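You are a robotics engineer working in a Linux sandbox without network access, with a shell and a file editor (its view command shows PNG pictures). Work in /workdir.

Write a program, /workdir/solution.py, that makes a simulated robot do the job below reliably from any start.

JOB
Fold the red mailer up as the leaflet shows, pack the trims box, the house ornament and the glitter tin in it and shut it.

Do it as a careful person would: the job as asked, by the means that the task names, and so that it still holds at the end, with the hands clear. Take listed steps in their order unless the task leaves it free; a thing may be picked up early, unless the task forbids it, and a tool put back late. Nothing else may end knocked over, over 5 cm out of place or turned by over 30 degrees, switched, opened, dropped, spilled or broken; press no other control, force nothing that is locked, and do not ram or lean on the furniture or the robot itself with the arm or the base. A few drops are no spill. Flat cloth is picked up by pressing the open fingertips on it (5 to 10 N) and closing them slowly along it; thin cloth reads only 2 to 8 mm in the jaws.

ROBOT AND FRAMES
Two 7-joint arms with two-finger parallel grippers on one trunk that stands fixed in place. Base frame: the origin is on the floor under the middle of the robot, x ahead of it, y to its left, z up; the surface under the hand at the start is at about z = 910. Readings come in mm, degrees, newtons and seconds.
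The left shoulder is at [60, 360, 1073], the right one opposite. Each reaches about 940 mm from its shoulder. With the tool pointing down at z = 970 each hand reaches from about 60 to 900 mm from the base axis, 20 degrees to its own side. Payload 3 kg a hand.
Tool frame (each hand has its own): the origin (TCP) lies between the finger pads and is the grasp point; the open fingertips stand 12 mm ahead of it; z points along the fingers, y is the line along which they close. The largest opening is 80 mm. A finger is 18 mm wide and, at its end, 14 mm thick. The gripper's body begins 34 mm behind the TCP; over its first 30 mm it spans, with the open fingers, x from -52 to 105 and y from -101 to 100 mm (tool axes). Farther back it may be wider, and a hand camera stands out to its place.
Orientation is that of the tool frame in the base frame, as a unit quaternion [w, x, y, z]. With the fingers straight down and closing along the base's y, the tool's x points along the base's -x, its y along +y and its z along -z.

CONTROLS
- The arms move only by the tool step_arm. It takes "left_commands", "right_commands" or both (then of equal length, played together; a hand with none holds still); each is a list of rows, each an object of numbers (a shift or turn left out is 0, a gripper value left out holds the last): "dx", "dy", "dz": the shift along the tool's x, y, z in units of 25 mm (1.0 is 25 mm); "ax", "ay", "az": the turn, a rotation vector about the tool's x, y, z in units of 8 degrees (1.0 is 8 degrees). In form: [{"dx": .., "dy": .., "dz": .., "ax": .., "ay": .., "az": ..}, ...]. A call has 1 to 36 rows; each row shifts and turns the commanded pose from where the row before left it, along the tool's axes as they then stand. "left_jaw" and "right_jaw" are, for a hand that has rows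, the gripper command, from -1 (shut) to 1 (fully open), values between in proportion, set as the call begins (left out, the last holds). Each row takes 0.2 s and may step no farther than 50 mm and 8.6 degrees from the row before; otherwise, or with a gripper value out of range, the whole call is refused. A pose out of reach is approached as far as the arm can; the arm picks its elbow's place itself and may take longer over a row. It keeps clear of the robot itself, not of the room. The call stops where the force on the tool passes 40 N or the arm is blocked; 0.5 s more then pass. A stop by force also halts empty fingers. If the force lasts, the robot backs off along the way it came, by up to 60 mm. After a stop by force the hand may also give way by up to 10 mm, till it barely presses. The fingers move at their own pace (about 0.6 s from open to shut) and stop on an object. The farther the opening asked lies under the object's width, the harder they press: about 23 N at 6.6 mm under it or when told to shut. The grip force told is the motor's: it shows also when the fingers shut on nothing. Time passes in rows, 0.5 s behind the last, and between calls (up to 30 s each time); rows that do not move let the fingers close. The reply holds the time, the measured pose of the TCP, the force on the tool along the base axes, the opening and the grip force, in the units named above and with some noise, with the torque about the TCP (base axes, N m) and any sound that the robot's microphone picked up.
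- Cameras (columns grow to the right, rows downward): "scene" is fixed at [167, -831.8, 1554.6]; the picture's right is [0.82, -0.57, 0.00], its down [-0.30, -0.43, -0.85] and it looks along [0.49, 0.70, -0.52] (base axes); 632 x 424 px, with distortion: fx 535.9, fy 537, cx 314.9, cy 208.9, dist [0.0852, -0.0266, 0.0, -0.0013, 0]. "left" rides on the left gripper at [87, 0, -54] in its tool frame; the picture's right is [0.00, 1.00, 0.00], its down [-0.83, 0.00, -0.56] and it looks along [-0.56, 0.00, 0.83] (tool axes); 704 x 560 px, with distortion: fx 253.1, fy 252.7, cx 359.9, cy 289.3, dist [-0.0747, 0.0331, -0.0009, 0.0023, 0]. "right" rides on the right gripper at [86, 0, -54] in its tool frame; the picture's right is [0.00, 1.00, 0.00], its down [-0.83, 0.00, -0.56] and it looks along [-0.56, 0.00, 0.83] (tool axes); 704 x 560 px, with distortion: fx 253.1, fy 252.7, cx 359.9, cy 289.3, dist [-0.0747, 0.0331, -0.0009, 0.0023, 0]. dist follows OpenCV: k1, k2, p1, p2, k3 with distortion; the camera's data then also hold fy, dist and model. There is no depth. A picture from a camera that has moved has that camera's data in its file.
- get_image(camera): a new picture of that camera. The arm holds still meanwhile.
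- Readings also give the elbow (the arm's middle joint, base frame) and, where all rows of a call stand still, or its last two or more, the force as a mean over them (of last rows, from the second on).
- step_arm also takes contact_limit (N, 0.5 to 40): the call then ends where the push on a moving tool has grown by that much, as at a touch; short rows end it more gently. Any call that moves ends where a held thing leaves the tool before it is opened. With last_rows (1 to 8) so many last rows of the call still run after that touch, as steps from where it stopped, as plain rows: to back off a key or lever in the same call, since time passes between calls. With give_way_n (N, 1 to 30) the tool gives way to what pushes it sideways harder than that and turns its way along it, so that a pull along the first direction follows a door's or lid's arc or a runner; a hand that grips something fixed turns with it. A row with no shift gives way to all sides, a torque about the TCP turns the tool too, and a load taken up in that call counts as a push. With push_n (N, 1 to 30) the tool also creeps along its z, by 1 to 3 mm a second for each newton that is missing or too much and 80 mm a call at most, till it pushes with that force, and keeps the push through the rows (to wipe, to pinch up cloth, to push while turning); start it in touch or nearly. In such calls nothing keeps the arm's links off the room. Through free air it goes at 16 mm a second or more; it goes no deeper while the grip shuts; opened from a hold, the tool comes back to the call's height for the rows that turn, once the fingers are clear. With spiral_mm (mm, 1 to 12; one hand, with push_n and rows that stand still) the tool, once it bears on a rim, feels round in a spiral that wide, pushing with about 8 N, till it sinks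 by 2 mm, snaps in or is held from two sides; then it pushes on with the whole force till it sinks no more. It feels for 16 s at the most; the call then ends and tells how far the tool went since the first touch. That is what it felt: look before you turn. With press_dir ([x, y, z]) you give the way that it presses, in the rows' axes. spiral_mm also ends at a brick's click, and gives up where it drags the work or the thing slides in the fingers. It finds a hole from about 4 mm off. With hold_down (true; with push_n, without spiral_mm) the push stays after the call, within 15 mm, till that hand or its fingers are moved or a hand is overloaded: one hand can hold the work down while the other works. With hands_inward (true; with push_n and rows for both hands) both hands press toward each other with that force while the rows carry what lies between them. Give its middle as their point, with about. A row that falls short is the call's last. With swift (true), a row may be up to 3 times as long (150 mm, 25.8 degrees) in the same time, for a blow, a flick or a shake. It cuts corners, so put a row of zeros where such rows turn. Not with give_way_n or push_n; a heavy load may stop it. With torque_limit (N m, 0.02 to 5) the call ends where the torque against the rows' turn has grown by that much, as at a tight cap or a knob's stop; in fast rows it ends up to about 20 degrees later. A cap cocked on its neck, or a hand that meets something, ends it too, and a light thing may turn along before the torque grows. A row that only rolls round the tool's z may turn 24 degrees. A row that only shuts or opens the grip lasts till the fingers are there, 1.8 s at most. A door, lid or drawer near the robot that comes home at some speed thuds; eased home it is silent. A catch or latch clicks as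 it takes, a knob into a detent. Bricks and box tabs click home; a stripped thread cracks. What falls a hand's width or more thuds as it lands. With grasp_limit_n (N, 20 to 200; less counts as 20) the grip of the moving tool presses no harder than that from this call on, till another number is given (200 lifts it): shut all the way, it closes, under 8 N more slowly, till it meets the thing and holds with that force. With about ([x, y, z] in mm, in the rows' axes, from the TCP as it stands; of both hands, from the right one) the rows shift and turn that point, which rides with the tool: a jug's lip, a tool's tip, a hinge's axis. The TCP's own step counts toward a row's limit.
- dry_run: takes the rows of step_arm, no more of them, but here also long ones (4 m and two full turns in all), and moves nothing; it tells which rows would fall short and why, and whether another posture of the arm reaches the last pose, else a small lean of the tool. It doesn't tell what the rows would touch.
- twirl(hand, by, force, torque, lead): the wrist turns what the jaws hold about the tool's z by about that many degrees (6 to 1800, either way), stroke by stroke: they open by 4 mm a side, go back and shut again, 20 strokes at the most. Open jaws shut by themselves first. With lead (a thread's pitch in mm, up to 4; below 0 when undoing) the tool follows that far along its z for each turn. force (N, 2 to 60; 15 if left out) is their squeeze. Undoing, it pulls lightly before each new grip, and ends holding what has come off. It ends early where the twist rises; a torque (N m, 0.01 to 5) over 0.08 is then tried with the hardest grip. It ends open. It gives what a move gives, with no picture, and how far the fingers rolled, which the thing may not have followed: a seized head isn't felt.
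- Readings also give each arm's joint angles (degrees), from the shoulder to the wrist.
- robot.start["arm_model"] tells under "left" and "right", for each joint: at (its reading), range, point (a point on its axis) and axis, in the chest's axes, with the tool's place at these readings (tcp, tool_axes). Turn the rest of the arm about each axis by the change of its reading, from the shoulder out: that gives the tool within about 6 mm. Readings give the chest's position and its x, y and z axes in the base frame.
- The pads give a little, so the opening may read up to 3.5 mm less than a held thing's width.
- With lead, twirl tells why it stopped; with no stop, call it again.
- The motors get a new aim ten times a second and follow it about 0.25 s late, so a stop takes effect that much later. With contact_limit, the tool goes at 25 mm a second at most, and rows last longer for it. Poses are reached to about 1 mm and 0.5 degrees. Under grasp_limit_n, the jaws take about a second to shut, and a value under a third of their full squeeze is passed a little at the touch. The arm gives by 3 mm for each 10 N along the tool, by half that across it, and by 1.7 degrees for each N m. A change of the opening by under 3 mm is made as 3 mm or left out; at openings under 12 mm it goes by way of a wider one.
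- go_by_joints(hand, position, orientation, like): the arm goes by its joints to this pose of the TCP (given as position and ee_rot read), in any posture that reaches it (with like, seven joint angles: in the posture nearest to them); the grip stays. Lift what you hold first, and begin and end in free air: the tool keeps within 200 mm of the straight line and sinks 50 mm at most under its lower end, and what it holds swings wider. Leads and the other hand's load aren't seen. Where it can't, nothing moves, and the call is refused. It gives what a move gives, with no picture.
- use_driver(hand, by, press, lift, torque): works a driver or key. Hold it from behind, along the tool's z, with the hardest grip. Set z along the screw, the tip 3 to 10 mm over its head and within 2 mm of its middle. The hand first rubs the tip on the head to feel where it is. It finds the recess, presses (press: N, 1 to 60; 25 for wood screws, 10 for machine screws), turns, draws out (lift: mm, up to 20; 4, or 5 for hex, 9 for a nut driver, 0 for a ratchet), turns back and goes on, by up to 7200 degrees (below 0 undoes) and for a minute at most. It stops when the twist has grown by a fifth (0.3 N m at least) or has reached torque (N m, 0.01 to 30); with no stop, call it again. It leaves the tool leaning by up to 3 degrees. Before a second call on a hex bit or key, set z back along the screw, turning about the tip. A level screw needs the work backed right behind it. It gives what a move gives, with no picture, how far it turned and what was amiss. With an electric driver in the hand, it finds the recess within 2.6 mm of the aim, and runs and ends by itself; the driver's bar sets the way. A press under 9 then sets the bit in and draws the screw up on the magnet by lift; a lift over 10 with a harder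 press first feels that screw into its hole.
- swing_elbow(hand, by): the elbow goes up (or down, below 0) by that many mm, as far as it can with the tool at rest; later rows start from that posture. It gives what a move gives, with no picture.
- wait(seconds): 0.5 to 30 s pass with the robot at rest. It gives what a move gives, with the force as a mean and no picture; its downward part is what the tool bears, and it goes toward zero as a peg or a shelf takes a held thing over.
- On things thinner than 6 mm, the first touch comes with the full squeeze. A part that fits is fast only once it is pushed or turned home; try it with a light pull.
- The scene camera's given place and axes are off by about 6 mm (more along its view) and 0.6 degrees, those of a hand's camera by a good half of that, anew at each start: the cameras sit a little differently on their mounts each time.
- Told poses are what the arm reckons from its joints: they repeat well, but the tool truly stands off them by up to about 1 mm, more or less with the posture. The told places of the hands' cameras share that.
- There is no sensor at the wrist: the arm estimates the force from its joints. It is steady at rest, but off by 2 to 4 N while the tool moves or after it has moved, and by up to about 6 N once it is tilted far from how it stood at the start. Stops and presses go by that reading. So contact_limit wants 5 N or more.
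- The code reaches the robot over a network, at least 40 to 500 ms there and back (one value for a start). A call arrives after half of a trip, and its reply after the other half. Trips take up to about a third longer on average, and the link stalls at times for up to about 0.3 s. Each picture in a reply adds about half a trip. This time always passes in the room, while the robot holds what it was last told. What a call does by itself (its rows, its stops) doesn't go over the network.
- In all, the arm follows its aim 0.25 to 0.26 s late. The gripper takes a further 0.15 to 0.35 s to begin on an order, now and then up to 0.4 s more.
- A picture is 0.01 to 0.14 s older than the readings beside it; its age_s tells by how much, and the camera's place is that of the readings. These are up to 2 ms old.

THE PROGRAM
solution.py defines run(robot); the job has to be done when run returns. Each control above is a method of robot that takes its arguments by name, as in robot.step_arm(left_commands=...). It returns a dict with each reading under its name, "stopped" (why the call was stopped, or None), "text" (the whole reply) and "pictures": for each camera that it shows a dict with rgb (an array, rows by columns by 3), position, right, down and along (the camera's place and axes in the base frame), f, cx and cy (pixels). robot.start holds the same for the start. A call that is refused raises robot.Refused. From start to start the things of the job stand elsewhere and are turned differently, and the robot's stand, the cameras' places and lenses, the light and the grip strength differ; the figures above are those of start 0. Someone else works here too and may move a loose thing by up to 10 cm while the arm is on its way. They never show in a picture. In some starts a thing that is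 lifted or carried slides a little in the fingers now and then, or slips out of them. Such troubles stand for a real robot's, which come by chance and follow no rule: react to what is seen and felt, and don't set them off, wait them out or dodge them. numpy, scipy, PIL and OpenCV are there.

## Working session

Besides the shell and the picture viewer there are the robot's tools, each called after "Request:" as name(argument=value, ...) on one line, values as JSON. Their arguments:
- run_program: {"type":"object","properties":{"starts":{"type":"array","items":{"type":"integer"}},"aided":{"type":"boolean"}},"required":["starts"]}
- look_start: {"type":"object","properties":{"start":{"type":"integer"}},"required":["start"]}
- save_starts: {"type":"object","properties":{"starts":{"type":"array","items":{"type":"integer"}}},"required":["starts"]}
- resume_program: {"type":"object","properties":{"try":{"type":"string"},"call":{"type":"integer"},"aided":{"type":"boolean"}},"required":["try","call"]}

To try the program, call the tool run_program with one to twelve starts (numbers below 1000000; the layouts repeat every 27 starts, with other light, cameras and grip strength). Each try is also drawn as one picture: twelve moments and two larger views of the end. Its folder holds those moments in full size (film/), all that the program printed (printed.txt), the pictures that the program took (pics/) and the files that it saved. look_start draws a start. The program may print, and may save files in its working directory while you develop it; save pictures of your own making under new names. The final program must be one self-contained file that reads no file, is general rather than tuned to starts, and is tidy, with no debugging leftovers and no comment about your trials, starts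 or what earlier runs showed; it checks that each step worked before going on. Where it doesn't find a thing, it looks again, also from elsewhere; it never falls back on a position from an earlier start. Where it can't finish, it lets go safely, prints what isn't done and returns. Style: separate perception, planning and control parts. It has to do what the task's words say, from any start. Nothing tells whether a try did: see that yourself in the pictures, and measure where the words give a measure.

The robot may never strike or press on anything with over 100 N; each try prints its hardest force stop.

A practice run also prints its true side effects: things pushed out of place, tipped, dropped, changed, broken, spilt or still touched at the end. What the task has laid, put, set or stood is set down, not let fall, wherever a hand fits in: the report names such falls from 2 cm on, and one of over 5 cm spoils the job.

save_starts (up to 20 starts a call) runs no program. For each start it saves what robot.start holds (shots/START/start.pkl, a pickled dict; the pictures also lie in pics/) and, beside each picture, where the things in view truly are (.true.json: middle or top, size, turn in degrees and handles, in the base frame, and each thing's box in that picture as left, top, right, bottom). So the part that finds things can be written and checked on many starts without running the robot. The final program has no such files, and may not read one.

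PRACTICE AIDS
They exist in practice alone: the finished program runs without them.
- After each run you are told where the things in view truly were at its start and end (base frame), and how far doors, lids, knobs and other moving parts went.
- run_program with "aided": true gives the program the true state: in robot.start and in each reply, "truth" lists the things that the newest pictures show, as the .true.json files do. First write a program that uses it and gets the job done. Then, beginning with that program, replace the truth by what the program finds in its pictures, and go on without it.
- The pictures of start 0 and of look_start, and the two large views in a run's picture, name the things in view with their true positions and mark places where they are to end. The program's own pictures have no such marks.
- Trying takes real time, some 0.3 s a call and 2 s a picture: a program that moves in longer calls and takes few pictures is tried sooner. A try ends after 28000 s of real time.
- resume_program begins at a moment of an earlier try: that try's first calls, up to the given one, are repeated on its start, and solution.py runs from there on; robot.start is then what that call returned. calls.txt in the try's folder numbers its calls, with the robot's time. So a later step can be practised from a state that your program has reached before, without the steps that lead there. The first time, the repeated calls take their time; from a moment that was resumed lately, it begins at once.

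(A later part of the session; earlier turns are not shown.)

View /workdir/runs/151_start117/film.png

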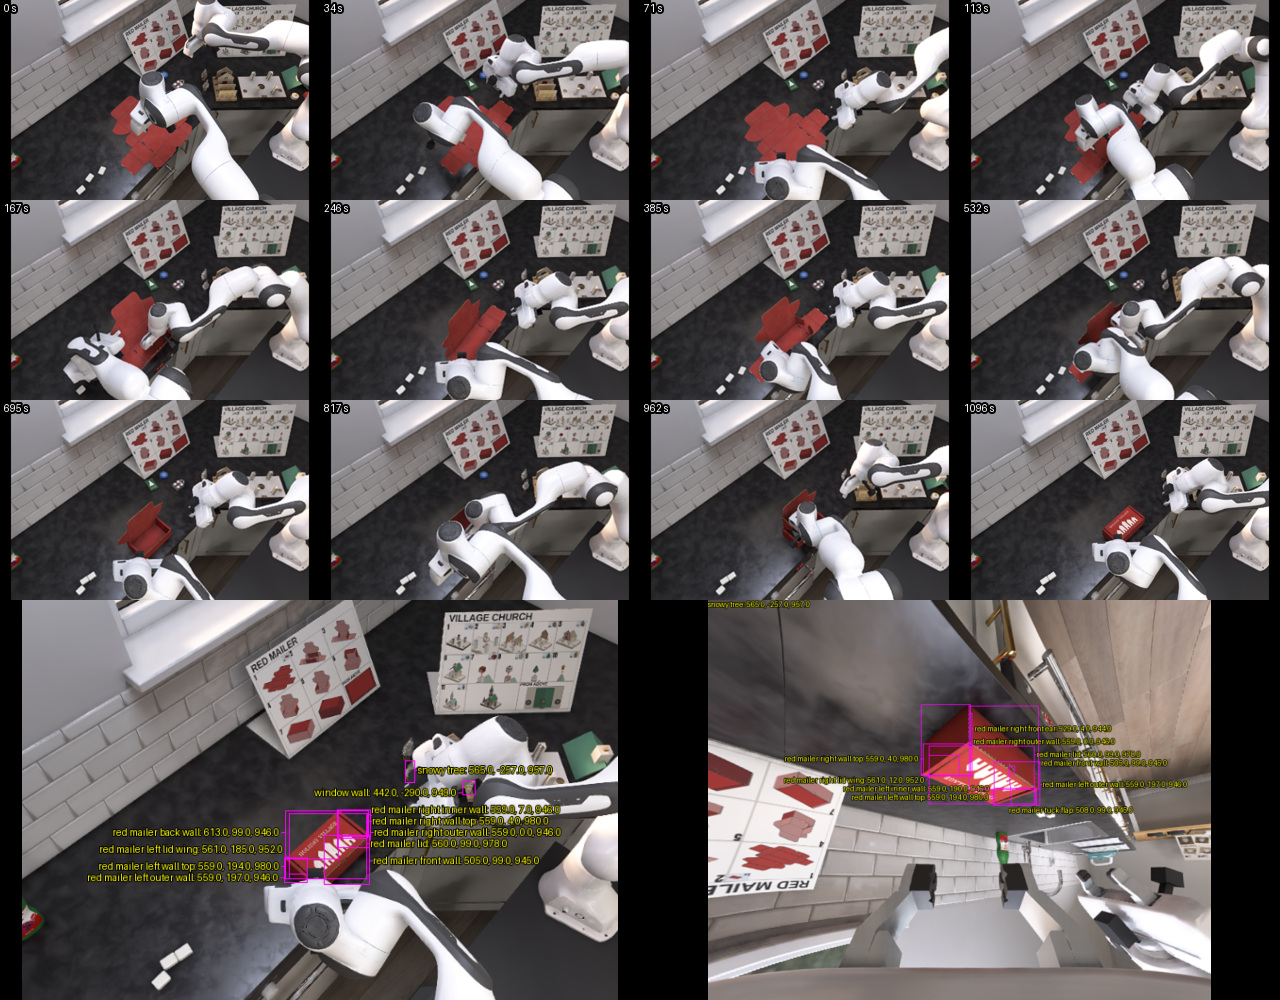

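```bash
cd /workdir; awk '/^== 7/,/^== 8/' runs/151_start117/log.txt | sed -E 's/ \| \[.*//' | cut -c1-175 | grep -av "retire" | sed -n '18,95p'; sed -n 1,256p src/p7_fold.py
```

```text
  .#349 MOVED red mailer [558 183 926 -91] -> [558 196 912 -90   0] since 347
  .#349 t=527 roll_second_side>raise_side:2319 r p[502 137 956] F[ -2 -10  21] w2.7 g33 l p[ 555  383 1006] F[-1 -2 -1] w49.8 g0 lfe=78
  .#351 t=532 roll_side>roll_second_side:2304 l p[548 292 998] F[-2 -1 -1] w49.8 g0 lfe=78 lbe=78
  .#352 t=534 roll_second_side>let_go:1771 r p[503 138 956] F[0 0 2] w19.5 g0 lfe=78 lbe=78
  .#353 t=536 roll_second_side>let_go:1772 r p[ 498  139 1006] F[ 0 -1  1] w19.5 g0 lfe=78 lbe=78
  .#355 t=537 roll_side>roll_second_side:2306 r p[ 499   18 1046] F[1 1 1] w19.5 g0 lfe=78 lbe=78
  .#357 t=542 roll_second_side>roll_inner_wall:2324 l p[553 288 957] F[-1  0  0] w49.8 g0 lfe=78 lbe=78
  .#358 t=543 roll_second_side>roll_inner_wall:2328 l p[553 276 959] F[0 1 0] w37.8 g0 lfe=84 lbe=78
  .#359 t=544 roll_second_side>roll_inner_wall:2328 l p[553 282 959] F[-1  1  0] w27.6 g0 lfe=83 lbe=77
  .#360 t=546 roll_second_side>roll_inner_wall:2329 l p[553 288 955] F[0 0 0] w17.7 g0 lfe=81 lbe=77
  .#361 MOVED red mailer [559 193 911 -90] -> [542 187 912 -99   0] since 360
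  .#361 t=547 roll_second_side>lock_side:2335 l p[553 290 956] F[-1  0  1] w2.7 g33 lfe=80 lbe=77
  .#362 t=549 roll_second_side>lock_side:2346 l p[553 290 952] F[0 0 1] w15.6 g0 lfe=78 lbe=77
  .#363 t=550 lock_side>press_wall:2358 l p[553 290 944] F[-1  0  1] w15.6 g0 lfe=78 lbe=77
  .#364 t=551 lock_side>press_wall:2358 l p[554 290 941] F[0 0 7] w15.6 g0 lfe=78 lbe=77
  .#365 t=553 lock_side>press_wall:2358 l p[556 289 940] F[ 2  0 18] w15.6 g0 lfe=79 lbe=77
  .#366 t=554 lock_side>press_wall:2358 l p[556 289 940] F[ 0  2 29] w15.6 g0 lfe=79 lbe=77
  .#367 t=555 lock_side>press_wall:2362 l p[553 290 951] F[-1  0  0] w15.6 g0 lfe=78 lbe=77
  .#368 t=557 lock_side>let_go:1771 l p[553 290 951] F[-1  0  0] w29.7 g0 lfe=78 lbe=77
  .#369 t=558 lock_side>let_go:1772 l p[ 543  290 1010] F[0 0 0] w29.7 g0 lfe=78 lbe=77
== TROUBLE #369 the left wall's tabs didn't click home
  .#371 MOVED red mailer [ 540  188  911 -100] -> [546 262 912 -98   0] since 369
  .#371 t=560 go_back:1640 r p[ 501  138 1025] F[ -3 -13  30] w19.5 g0 l=4 lfe=78 lbe=77
 #378 begin>look 0.89 [ 546  257 -100] err [-0.9 -1.5 -0.5] lfe=78+1 lbe=77+1
  .#380 t=576 hold_front>approach:1705 l p[ 503  507 1094] F[-1 -1  1] w35.7 g0 lfe=78 lbe=77
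  .#382 t=578 hold_front>approach:1707 l p[ 499  294 1026] F[-1 -1  1] w35.7 g0 lfe=78 lbe=77
 #383 check hold_front 0.64 [ 1.6 -0.   0.9] true [0.9 1.5 0.5]
  .#385 t=581 begin>hold_front:1758 l p[498 295 955] F[ 0 -1  1] w35.7 g0 lfe=78 lbe=77
  .#386 t=582 hold_front>shut_on_card:1750 l p[498 295 955] F[ 0 -1  1] w2.7 g33 lfe=78 lbe=77
  .#388 MOVED red mailer [546 258 912 -99] -> [560 196 912 -90   0] since 386
  .#388 t=585 roll_side>begin:2127 l p[506 225 955] F[-3  0  1] w2.7 g33 lfe=78 lbe=77
  .#389 t=586 begin>let_go:1771 l p[506 225 956] F[-2  0  0] w29.7 g0 lfe=78 lbe=77
  .#390 t=588 begin>let_go:1772 l p[ 508  225 1016] F[-1  0  0] w29.7 g0 lfe=78 lbe=77
 #394 begin>look 0.89 [559 196 -90] err [-0.  -0.   0.2] lfe=78+1 lbe=77+1
  .#396 t=596 hold_front>approach:1705 r p[ 475  -43 1096] F[0 2 1] w35.7 g0 lfe=78 lbe=77
  .#398 t=599 hold_front>approach:1707 r p[ 505  140 1016] F[-2 -1  1] w35.7 g0 lfe=78
 #399 check hold_front 0.59 [ 1.   1.9 -1.4] true [ 0.   0.  -0.2]
  .#401 t=601 roll_second_side>hold_front:1758 r p[506 137 945] F[0 0 4] w35.7 g0 lfe=78
  .#402 t=603 hold_front>shut_on_card:1750 r p[506 137 945] F[0 0 3] w2.7 g33 lfe=78
  .#404 t=606 roll_second_side>approach:1705 l p[ 473  436 1095] F[ 0 -2  0] w80.1 g0 lfe=78
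  .#406 t=608 roll_second_side>approach:1707 l p[582 375 959] F[-1 -1  0] w80.1 g0 lbe=77 lfe=78
  .#408 t=616 roll_side>roll_second_side:2300 l p[ 565  400 1003] F[ 0 -1  0] w80.1 g0 lbe=81
  .#412 t=622 roll_second_side>approach:1705 l p[ 472  436 1095] F[ 0 -2  1] w80.1 g0 lfe=78
  .#414 t=624 roll_second_side>approach:1707 l p[539 376 956] F[-1  0  1] w80.1 g0 lfe=78 lbe=81
  .#416 t=632 roll_side>roll_second_side:2300 l p[ 540  402 1000] F[-1 -1  0] w80.1 g0 lfe=84
  .#420 t=638 roll_second_side>raise_side:2315 l p[ 473  435 1095] F[-1 -3  0] w50.1 g0 lfe=83
  .#422 t=640 roll_second_side>raise_side:2316 l p[ 558  468 1037] F[-2 -4  0] w50.1 g0 
  .#424 MOVED red mailer [560 197 912 -90] -> [559 186 955 -90  26] since 422
  .#424 t=643 roll_second_side>raise_side:2317 r p[506 118 960] F[-1  0  0] w2.7 g33 
  .#425 t=644 roll_second_side>raise_side:2318 l p[ 558  432 1002] F[-2 -2  0] w50.1 g0 
  .#427 MOVED red mailer [559 187 955 -90] -> [559 198 912 -90   0] since 425
  .#427 t=648 roll_second_side>raise_side:2319 r p[505 138 946] F[2 0 3] w2.7 g33 l p[ 558  385 1005] F[-2 -1  0] w49.8 g0 liw=6 lwt=7 low=60 lbe=86
  .#429 t=653 roll_side>roll_second_side:2304 l p[552 294 998] F[-2 -1  2] w50.1 g0 lwt=54 liw=12
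  .#430 t=654 roll_second_side>let_go:1771 r p[505 138 945] F[1 1 2] w19.8 g0 lwt=54 liw=11
  .#431 t=655 roll_second_side>let_go:1772 r p[ 506  139 1005] F[-1  0  0] w19.8 g0 lwt=55 liw=10
  .#433 t=657 roll_side>roll_second_side:2306 r p[ 506   18 1045] F[1 2 2] w19.8 g0 lwt=57 liw=9
  .#435 t=662 roll_second_side>roll_inner_wall:2324 l p[557 290 958] F[ 0 -2  1] w50.1 g0 liw=46 lwt=99
  .#436 t=663 roll_second_side>roll_inner_wall:2328 l p[557 278 958] F[1 1 0] w36.0 g2 liw=44 lwt=98
  .#437 t=665 roll_second_side>roll_inner_wall:2328 l p[557 283 959] F[ 1 -1  1] w27.9 g2 liw=53 lwt=98
  .#438 t=667 roll_second_side>roll_inner_wall:2329 l p[558 289 957] F[ 1 -3  5] w21.0 g12 liw=63 lwt=98
  .#439 t=668 roll_second_side>lock_side:2335 l p[557 291 958] F[ 0 -2  7] w18.3 g30 liw=76
  .#440 t=670 roll_second_side>lock_side:2344 l p[557 291 957] F[-1 -1  0] w23.4 g1 liw=76 lwt=82
  .#441 t=672 roll_second_side>lock_side:2335 l p[557 290 959] F[-1 -1  3] w9.0 g33 liw=110 lwt=69
  .#442 t=674 roll_second_side>lock_side:2339 l p[557 291 952] F[0 0 1] w14.1 g0 liw=108 lwt=69
  .#443 t=676 roll_second_side>lock_side:2340 l p[557 291 952] F[ 0 -1  1] w9.9 g6 liw=109 lwt=69
  .#444 t=677 lock_side>press_wall:2358 l p[557 291 952] F[-5  1 17] w9.9 g6 liw=109 lwt=69
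  .#445 t=678 lock_side>press_wall:2358 l p[557 292 949] F[-8  2 25] w9.6 g4 
  #445 lock_side>press_wall:2358  heard: click, click
  .#446 t=679 lock_side>press_wall:2362 l p[557 291 950] F[0 0 0] w9.6 g5 
  .#447 t=681 roll_second_side>lock_side:2346 l p[557 292 951] F[0 0 0] w15.6 g0 
  .#448 t=682 lock_side>press_wall:2358 l p[557 291 949] F[-4  0 12] w15.6 g0 
  .#449 t=683 lock_side>press_wall:2358 l p[557 290 949] F[-8  1 25] w15.6 g0 
  .#450 t=684 lock_side>press_wall:2362 l p[557 291 950] F[0 0 0] w15.6 g0 
  .#451 t=686 lock_side>let_go:1771 l p[557 291 950] F[0 0 0] w29.7 g0 
  .#452 t=687 lock_side>let_go:1772 l p[ 547  292 1010] F[ 0  0 -1] w29.7 g0 
 #458 roll_side>look 0.88 [561 197 -90] err [-0.7 -0.5  0.2]
== 8 pack the trims box call 458 t=695


class Job(Layout):
    """The leaflet's steps and the packing. Each begins and ends with the hands at their lookouts."""

    TRIES = 7
    ELSEWHERE = ((0, 0), (0, 0), (20, 20), (-15, -20), (25, -10), (-15, 25), (0, 0))

    def begin(self):
        """Looks again after a setback, and brings the mailer back to where the hands work best; or
        a little elsewhere, if they have lacked room or reach there."""
        if self.setbacks:
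            self.look()
        ahead, aside = self.ELSEWHERE[self.cramps]
        goal = shift(ahead, aside * (4 if "left inner" in self.world.locked else 1)) @ self.work_pose
        off = inverse(goal) @ self.world.mailer
        if np.linalg.norm(off[:2, 3]) > 15 or abs(yaw_of(off)) > 9:
            hand = "right" if self.world.state["y"] < 130 else "left"
            pose = self.hold_side(hand) if self.world.state["left wing"] > 45 else self.hold_front(hand, 30, 44)
            self.arms.move({hand: [goal @ mirrored(pose, SIDES[hand])]}, step=10)
            self.world.expect(goal)
            self.let_go(hand)
            self.look()

    def raise_front_wall(self):
        self.look()
        if self.world.state["front"] < 20 and self.setbacks:
            self.lay_out()
            self.look()
        if self.world.state["front"] < 78:
            self.lift_front_wall(0 if self.world.state["front"] < 60 else 40)
        self.require(["front"], 78, 95)
        self.work_pose = self.room.handy_pose(self.work_pose[1, 3])

    def lift_front_wall(self, first):
        """Lifts the wall, from that angle on, and creases it well past upright."""
        start = shift(y=-30) @ front_lift(first, 5)
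        self.arms.take_posture("right", ELBOW_OUT)
        self.approach("left", raised(BASE_HOLD, 70), jaw=OPEN)
        self.approach("right", raised(start, 100), start, jaw=OPEN)
        self.check_place("left")
        self.hold_down("left", BASE_HOLD)
        self.go("right", front_lift(first, 5), step=8)
        self.go("right", *[front_lift(a) for a in (*range(0, 30, 3), *range(30, 141, 5)) if a >= first])
        angle = self.crease("right", "front", front_lift, FRONT_FINGER, range(146, 176, 3), 148)
        self.go("right", *[front_lift(a, 3) for a in range(angle - 5, 70, -5)])
        self.arms.forget("right")
        self.go("right", shift(60, 0, 80) @ self.here("right"))
        self.arms.ease_off("left", 80)
        self.look({"front": 84, "right front ear": -5, "left front ear": -5})

    def raise_back_wall(self):
        self.begin()
        if self.world.state["back"] < 76:
            self.crease_back_wall(self.world.state["back"])
        self.require(["back"], 76, 95)

    def crease_back_wall(self, angle):
        """Raises the wall from that angle, by the lid, and creases it well past upright."""
        if angle < 40:
            self.lift_by_wing(max(angle, 0))
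            self.hold_down("right", MIDDLE_HOLD)
            self.go("left", *[folded(("back", a)) @ wing_pinch(10) for a in (*range(58, 77, 3), *range(73, 54, -3))])
            self.arms.ease_off("right", 90)
            self.go("right", raised(FLAP_HOLD, 70), raised(FLAP_HOLD, 50))
            self.arms.forget("right")
            angle = 55
        else:
            self.approach("right", raised(FLAP_HOLD, 70), jaw=60)
            self.approach("left", shift(x=70) @ lid_lever(angle - 6), lid_lever(angle - 6), jaw=OPEN)
        self.hold_down("right", FLAP_HOLD)
        self.go("left", lid_lever(angle), jaw=OPEN, step=12)
        self.go("left", *map(lid_lever, sweep(angle + 3, 143, 4)))
        self.arms.ease_off("right", 120)
        way = [shift(110, 0, 65) @ back_press(125), raised(back_press(125), 30)]
        self.go("right", *way, back_press(122), jaw=0, settle=True)
        self.go("right", *map(back_press, range(126, 151, 3)))
        angle = self.crease("right", "back", back_press, FRONT_PAD, sweep(153, 168, 2.5), 148.5)
        self.go("right", *map(back_press, np.arange(angle - 4, 122, -4)), *way[::-1], shift(90, 0, 35) @ way[0])
        self.arms.forget("right")
        self.go("left", *map(lid_lever, range(140, 73, -6)))
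        self.go("left", shift(x=70) @ self.here("left"), settle=True)
        self.look({"back": 83, "lid": 0, "right back ear": -8, "left back ear": -8})

    def lift_by_wing(self, back):
        """Rolls the blank up by its front wall so that the left hand can pinch a wing, and lays it
        down again with the lid raised. back: the back wall's angle so far."""
        def wing(roll, pitch, fold, *pinch):
            return tipped(roll, -END_U, pitch) @ folded(("back", max(fold, back))) @ wing_pinch(*pinch)

        def over_base(pitch):
            return shift(*apply(tipped(0, 1, pitch), (30, -3, CARD)) - (30, -3, CARD)) @ MIDDLE_HOLD

        catch, shares = wing(26, -11, 0, 0, -47, -10, 165), sweep(0, 1, 1 / 15)[1:]
        self.approach("left", backed(catch, 70), jaw=OPEN)
        grip = self.hold_front("right", 30)
        self.go("right", *[tipped(26 * k, END_U, 5 * k) @ grip for k in sweep(0.1, 1, 0.1)])
        self.go("left", catch, step=10)
        self.go_both(right=[tipped(26 - 26 * k, END_U, 5 + 5 * k) @ grip for k in shares],
                     left=[wing(26 - 26 * k, 43 * k - 11, 10 * k, 10 * k, 47 * k - 47, 15 * k - 10, 165 + 18 * k)
                           for k in shares])
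        self.shut_on_card("left")
        self.let_go("right", 50, 70)
        self.go("right", raised(over_base(32), 60), raised(over_base(32), 2), jaw=60)
        self.go_both(right=[raised(over_base(32 - 32 * k), 1) for k in shares],
                     left=[wing(0, 32 - 32 * k, 10 + 46 * k, 10) for k in shares])

    def fold_ears(self, hand):
        self.begin()
        state = self.world.state
        ears = {f"{hand} back ear": self.fold_back_ear, f"{hand} front ear": self.fold_front_ear}
        open_ears = [ear for ear in ears if state[ear] < 58]
        if open_ears:
            self.hold_front(OTHER[hand], 72, 54, 29)
            for ear in open_ears:
                ears[ear](hand, state[PANELS[ear][0]])
            self.let_go(OTHER[hand])
            self.look({**dict.fromkeys(open_ears, 70), "back": state["back"] - 2})
        self.require(ears, 58, 100)

    def fold_back_ear(self, hand, wall):
        def beside(skew, out, off):
            way = folded(("back", wall), ("back ear", 32))[:3, :3] @ (out, 0, off)
            return shift(*way) @ back_ear_pinch(32, wall, skew)

        self.approach(hand, raised(beside(25, 65, 8), 50), beside(25, 50, 8), jaw=OPEN)
        self.go(hand, beside(25, 17, 8), beside(25, 15, -6), beside(38, 0, -6), step=10)
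        self.go(hand, back_ear_pinch(32, wall), jaw=0)
        self.shut_on_card(hand)
        self.go(hand, *[back_ear_pinch(a, np.interp(a, (32, 50), (wall, 80))) for a in sweep(38, 90, 6)])
        self.go(hand, *[shift(x=-4) @ back_ear_pinch(90, 80)] * 3, jaw=14)
        pushing = back_ear_pinch(90, 80, 27)
        self.go(hand, shift(x=-8) @ pushing, shift(x=-36) @ pushing, step=5)
        way_out = ((-28, -9, 0), (-14, -15, 1), (4, -17, 2), (14, -17, 4), (14, -30, 50))
        self.go(hand, *[shift(*offset) @ pushing for offset in way_out], step=8)
        self.arms.forget(hand)

    def fold_front_ear(self, hand, wall):
        start, end = front_ear_pinch(22, wall), front_ear_pinch(122, wall)
        self.go(hand, shift(x=45) @ backed(start, 90), backed(start, 70), jaw=60, settle=True)
        self.go(hand, start, step=15)
        self.arms.set_jaws(hand, 5.5)
        self.go(hand, *[front_ear_pinch(a, wall) for a in sweep(27, 122, 5.3)])
        self.go(hand, *[end @ shift(y=7)] * 2, jaw=14)
        self.go(hand, *[end @ shift(y=10)] * 2)
        self.go(hand, *[front_ear_pinch(a, wall) for a in sweep(122, 76, 6.6)])
        self.let_go(hand, 24)
        self.go(hand, shift(60, 0, 40) @ self.here(hand))

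    def roll_side(self, hand):
        if not self.setbacks:
            self.arms.clicks = 0
        self.begin()
        if f"{hand} inner" in self.world.locked:
            return
        if self.world.state[f"{hand} outer"] > 80:
            self.approach(hand, raised(side_pinch(28, 46), 80), side_pinch(28, 46), jaw=34)
            self.lock_side(hand)
        elif hand == "right":
            self.roll_first_side()
        else:
            self.roll_second_side()
        self.look()

    def roll_first_side(self):
        """The right side, with both walls held upright so that their ears let the top down."""
        grip = self.hold_front("left", 45)
        self.raise_side("right", grip, END_U)
        self.go("left", folded(("front", 90 - self.world.state["front"])) @ grip, step=3)
        self.go("right", *map(side_roll, range(68, 153, 4)))
        self.let_go("left", 20)
        self.go("left", shift(40, 0, 170) @ self.here("left"), shift(30, -40, 70) @ lid_prop(90), jaw=0)
        self.go("left", raised(lid_prop(63), 50), lid_prop(63))
        slack = self.arms.force("left")
        self.go("left", lid_prop(91), step=10)
        try:
            if np.linalg.norm(self.arms.force("left") - slack) > 8:      # the back ear is caught on the top's end
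                self.go("right", *map(side_roll, (*range(148, 131, -4), *range(132, 153, 4))))
            self.roll_inner_wall("right")
        finally:
            self.go("left", lid_prop(86), raised(lid_prop(86), 55), shift(120, -100, 55) @ lid_prop(86))
            self.arms.forget("left")
        self.lock_side("right")

    def roll_second_side(self):
        """The left side, whose ears are pressed in further first, now that the walls are stiff."""
        grip = self.hold_front("right", 58)
        for wall in ("back", "front"):
            near = shift(x=18) @ ear_press(wall, 70)
            clear = shift(25, -15 * (wall == "back"), 45) @ near
            self.retire("left")
            self.approach("left", clear, near, jaw=OPEN)
            self.go("left", *[ear_press(wall, a) for a in (*range(62, 163, 5), *range(155, 60, -8))], near, clear)
            self.arms.forget("left")
        self.retire("left")
        self.raise_side("left", grip, 100)
        self.go("left", *map(side_roll, range(68, 153, 4)))
        self.let_go("right", 20)
        self.go("right", shift(120, 0, 40) @ self.here("right"))
        self.roll_inner_wall("left")
        self.lock_side("left")

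    def raise_side(self, hand, grip, pivot):
        """Rolls the mailer up for a finger to get under the side flap, which stays on the finger as
        the mailer is laid down again."""
        roll, shares = bearing(np.sqrt((pivot + 220) ** 2 - 140 ** 2), 140), sweep(0, 1, 1 / 15)[1:]
        under = side_catch(roll, -pivot, 0, 30)
        self.go(hand, make_pose(LOBBY, under), jaw=ROLL_OPENING)
        self.go(hand, shift(36, 0, 35) @ under, settle=True)
        self.go(OTHER[hand], *[tipped(roll * k, pivot) @ grip for k in sweep(0.1, 1, 0.1)])
        self.go(hand, under, step=15)
        self.go_both(**{OTHER[hand]: [tipped(roll - roll * k, pivot) @ grip for k in shares],
                        hand: [side_catch(roll - roll * k, -pivot, 65 * k * (0.7 + 0.3 * k), 30 - 30 * k)
                               for k in shares]})

    def roll_inner_wall(self, hand):
        self.go(hand, *map(side_roll, range(156, 237, 4)))
        if self.arms.force(hand)[2] > 14:
            raise Trouble(f"the {hand} wall didn't roll in")
        for opening in (38, 28):
            self.go(hand, *[side_pinch(opening, 49, 18)] * 3, jaw=opening)
        self.go(hand, *[side_pinch(14, 46)] * 3, jaw=18)

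    def lock_side(self, hand):
        """Pinches the inner wall to the outer one, time and again, and presses its tabs into the slots."""
        arms = self.arms
        for pinches in range(24):
            self.go(hand, *[side_pinch(11, 46)] * 4, jaw=0)
            if arms.opening(hand) < 5:
                break
            if arms.opening(hand) < 9.7 + 0.03 * pinches:
                self.go(hand, *[side_pinch(11, 42)] * 2, jaw=14)
                arms.set_jaws(hand, 8.6)
                self.press_wall(hand, 31, lambda: arms.clicks)
            if arms.clicks:
                break
            arms.set_jaws(hand, arms.opening(hand) + 5, rows=2)
        arms.forget(hand)
        self.go(hand, *[side_pinch(11, 42)] * 2, jaw=16)
        self.press_wall(hand, 30, lambda: arms.force(hand)[2] > 24)
        self.let_go(hand)
        if not arms.clicks:
            raise Trouble(f"the {hand} wall's tabs didn't click home")
        self.world.state.update(rolled_side(hand), front=88, back=89)
        self.world.locked.update(rolled_side(hand))

    def press_wall(self, hand, force, enough):
        """Presses on the side wall's top with the palm, with up to that force, till it is enough."""
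        z = 34.0
        for _ in range(7):
            self.go(hand, *[side_pinch(11, z)] * 3)
            if enough():
                break
            z -= np.clip((force - self.arms.force(hand)[2]) / 2, -2, 6)
        self.go(hand, *[side_pinch(11, 41)] * 3)
```

```bash
cd /workdir; awk '/^== 6/,/^== 8/' runs/151_start117/log.txt | sed -E 's/ \| \[.*//' | cut -c1-165 | grep -av "retire" | grep -aE "#(31[0-9]|3[234][0-9]) "; grep -n "def side_catch" -A12 src/p4_poses.py;  grep -n "def tipped" -A6 src/p4_poses.py; grep -n "def side_roll" -A12 src/p4_poses.py; grep -n "def front_pinch" -A6 src/p4_poses.py; grep -n "def ear_press" -A10 src/p4_poses.py
```

```text
 #316 roll_side>look 0.89 [556 195 -90] err [-1.   0.1  0.1] lfe=65+0 lbe=67+0
  .#318 t=476 hold_front>approach:1705 r p[ 471  -45 1095] F[0 0 2] w35.4 g0 lfe=65 lbe=67
  .#320 t=478 hold_front>approach:1707 r p[ 500  138 1016] F[-1  0  0] w35.4 g0 lfe=65
 #321 check hold_front 0.71 [-0.4  0.8 -0.4] true [ 1.  -0.1 -0.1]
  .#323 t=480 roll_second_side>hold_front:1758 r p[500 136 945] F[-1 -1  5] w35.4 g0 lfe=65
  .#324 t=482 hold_front>shut_on_card:1750 r p[500 137 945] F[0 1 2] w2.7 g33 lfe=65
  .#326 t=485 roll_second_side>approach:1705 l p[ 471  435 1095] F[ 0 -1  1] w79.8 g0 lfe=65
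  .#328 t=487 roll_second_side>approach:1707 l p[579 374 959] F[ 0 -1  0] w79.8 g0 lbe=67 lfe=65
  .#330 t=495 roll_side>roll_second_side:2300 l p[ 563  400 1003] F[ 0 -1 -1] w79.8 g0 
  .#334 t=501 roll_second_side>approach:1705 l p[ 470  435 1095] F[-1 -2  0] w79.8 g0 lfe=65
  .#336 t=503 roll_second_side>approach:1707 l p[536 376 954] F[-1  0  0] w79.8 g0 lfe=65 lbe=78
  .#338 t=511 roll_side>roll_second_side:2300 l p[538 401 999] F[ 0 -2 -1] w79.8 g0 lfe=78
  .#342 t=518 roll_second_side>raise_side:2315 l p[ 472  435 1095] F[-2 -2  1] w49.8 g0 lfe=78
  .#344 t=519 roll_second_side>raise_side:2316 l p[ 557  467 1037] F[-2 -2  0] w49.8 g0 
  .#346 MOVED red mailer [555 195 912 -90] -> [558 184 926 -91   9] since 344
  .#346 t=522 roll_second_side>raise_side:2317 r p[501 118 962] F[-1  0  4] w2.7 g34 
  .#347 t=523 roll_second_side>raise_side:2318 l p[ 555  432 1002] F[-2 -2  0] w49.8 g0 
  .#349 MOVED red mailer [558 183 926 -91] -> [558 196 912 -90   0] since 347
  .#349 t=527 roll_second_side>raise_side:2319 r p[502 137 956] F[ -2 -10  21] w2.7 g33 l p[ 555  383 1006] F[-1 -2 -1] w49.8 g0 lfe=78
108:def side_catch(roll, pivot, angle, gap):
109-    """The fingertip that far under the side flap of a mailer that is rolled up."""
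110-    point = apply(tipped(roll, pivot) @ folded(("outer", angle)), (OUTER_U + 122, 0, -gap))
111-    return placed(point, side_roll(roll + angle), (0, ROLL_OPENING / 2 + FINGER, TIP))
112-
113-
114-def side_pinch(opening, z, pitch=9.0):
115-    """The rolled side wall between the fingers, the outer one on its outer face."""
116-    return placed((100.5 - opening / 2, -2.5, z), downward(-90, pitch))
117-
118-
119-def lid_prop(angle):
120-    """The shut fingers behind the top of the upright lid, which leans with the back wall."""
26:def tipped(roll, pivot, pitch=0.0):
27-    """The mailer rolled up about the line u = pivot, and pitched up about its front crease."""
28-    return turn("y", roll * np.sign(pivot), (pivot, 0, 0)) @ turn("x", pitch, (0, FRONT_V, 0))
29-
30-
31-BASE_HOLD = placed((58, 25, CARD), downward(-90, -15), FRONT_PAD)
32-MIDDLE_HOLD = placed((30, -12, CARD), downward(-90, 2), REAR_PAD)
93:def side_roll(angle):
94-    """The inner fingertip behind the side flap, whose end points that far round from the counter.
95-    Up to 90 degrees the whole flap rises; from there on its inner wall rolls in."""
96-    lean = np.interp(angle, (0, 55, 130, 180, 200), (55, 40, 40, 10, 0))
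97-    axes = downward(-90, np.interp(angle, (70, 110), (0, 18)), -lean)
98-    v = np.interp(angle, (65, 100, 150, 200), (0, -18, -18, -7))
99-    if angle <= 90:
100-        finger = (np.interp(angle, (70, 90), (0, HALF_FINGER)), ROLL_OPENING / 2 + FINGER, TIP)
101-        return placed(apply(folded(("outer", angle)), (OUTER_U + 122, v, 0)), axes, finger)
102-    hinge = flat_pose(OUTER_U - np.interp(angle, (90, 180), (0, 4)), v, 69.4, 0) @ turn("y", -angle)
103-    radius = np.interp(angle, (90, 125, 150, 180, 240), (52, 48, 35, 31, 45))
104-    finger = (HALF_FINGER, ROLL_OPENING / 2 + np.interp(angle + lean, (165, 185), (FINGER, 0)), TIP)
105-    return placed(apply(hinge, (radius, 0, -CARD / 2)), axes, finger)
48:def front_pinch(u, angle, height=34.0, pitch=0.0):
49-    """The front wall between the fingers, from above."""
50-    return folded(("front", angle - 90)) @ placed((u, FRONT_V, CARD / 2 + height), downward(0, pitch))
51-
52-
53-def wing_pinch(bend, lag=0.0, skew=5.0, v=183.0):
54-    """A wing between the fingers, from the side, in the lid's frame."""
80:def ear_press(wall, angle):
81-    """The back of one open finger on the outside of the "front" or "back" wall's ear."""
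82-    ear = folded((wall, 87), (f"{wall} ear", angle))
83-    if wall == "back":
84-        axes = downward(-90, np.interp(angle, (100, 150), (37, 42)), -10)
85-        return placed(apply(ear, (EAR_U + 28, BACK_V + 49, 0)), axes, (-HALF_FINGER, OPEN / 2 + FINGER, TIP))
86-    return placed(apply(ear, (EAR_U + 32, FRONT_V - 45, 0)), downward(-90, -3, -15),
87-                  (HALF_FINGER, OPEN / 2 + FINGER, TIP))
88-
89-
90-ROLL_OPENING = 50.0
```

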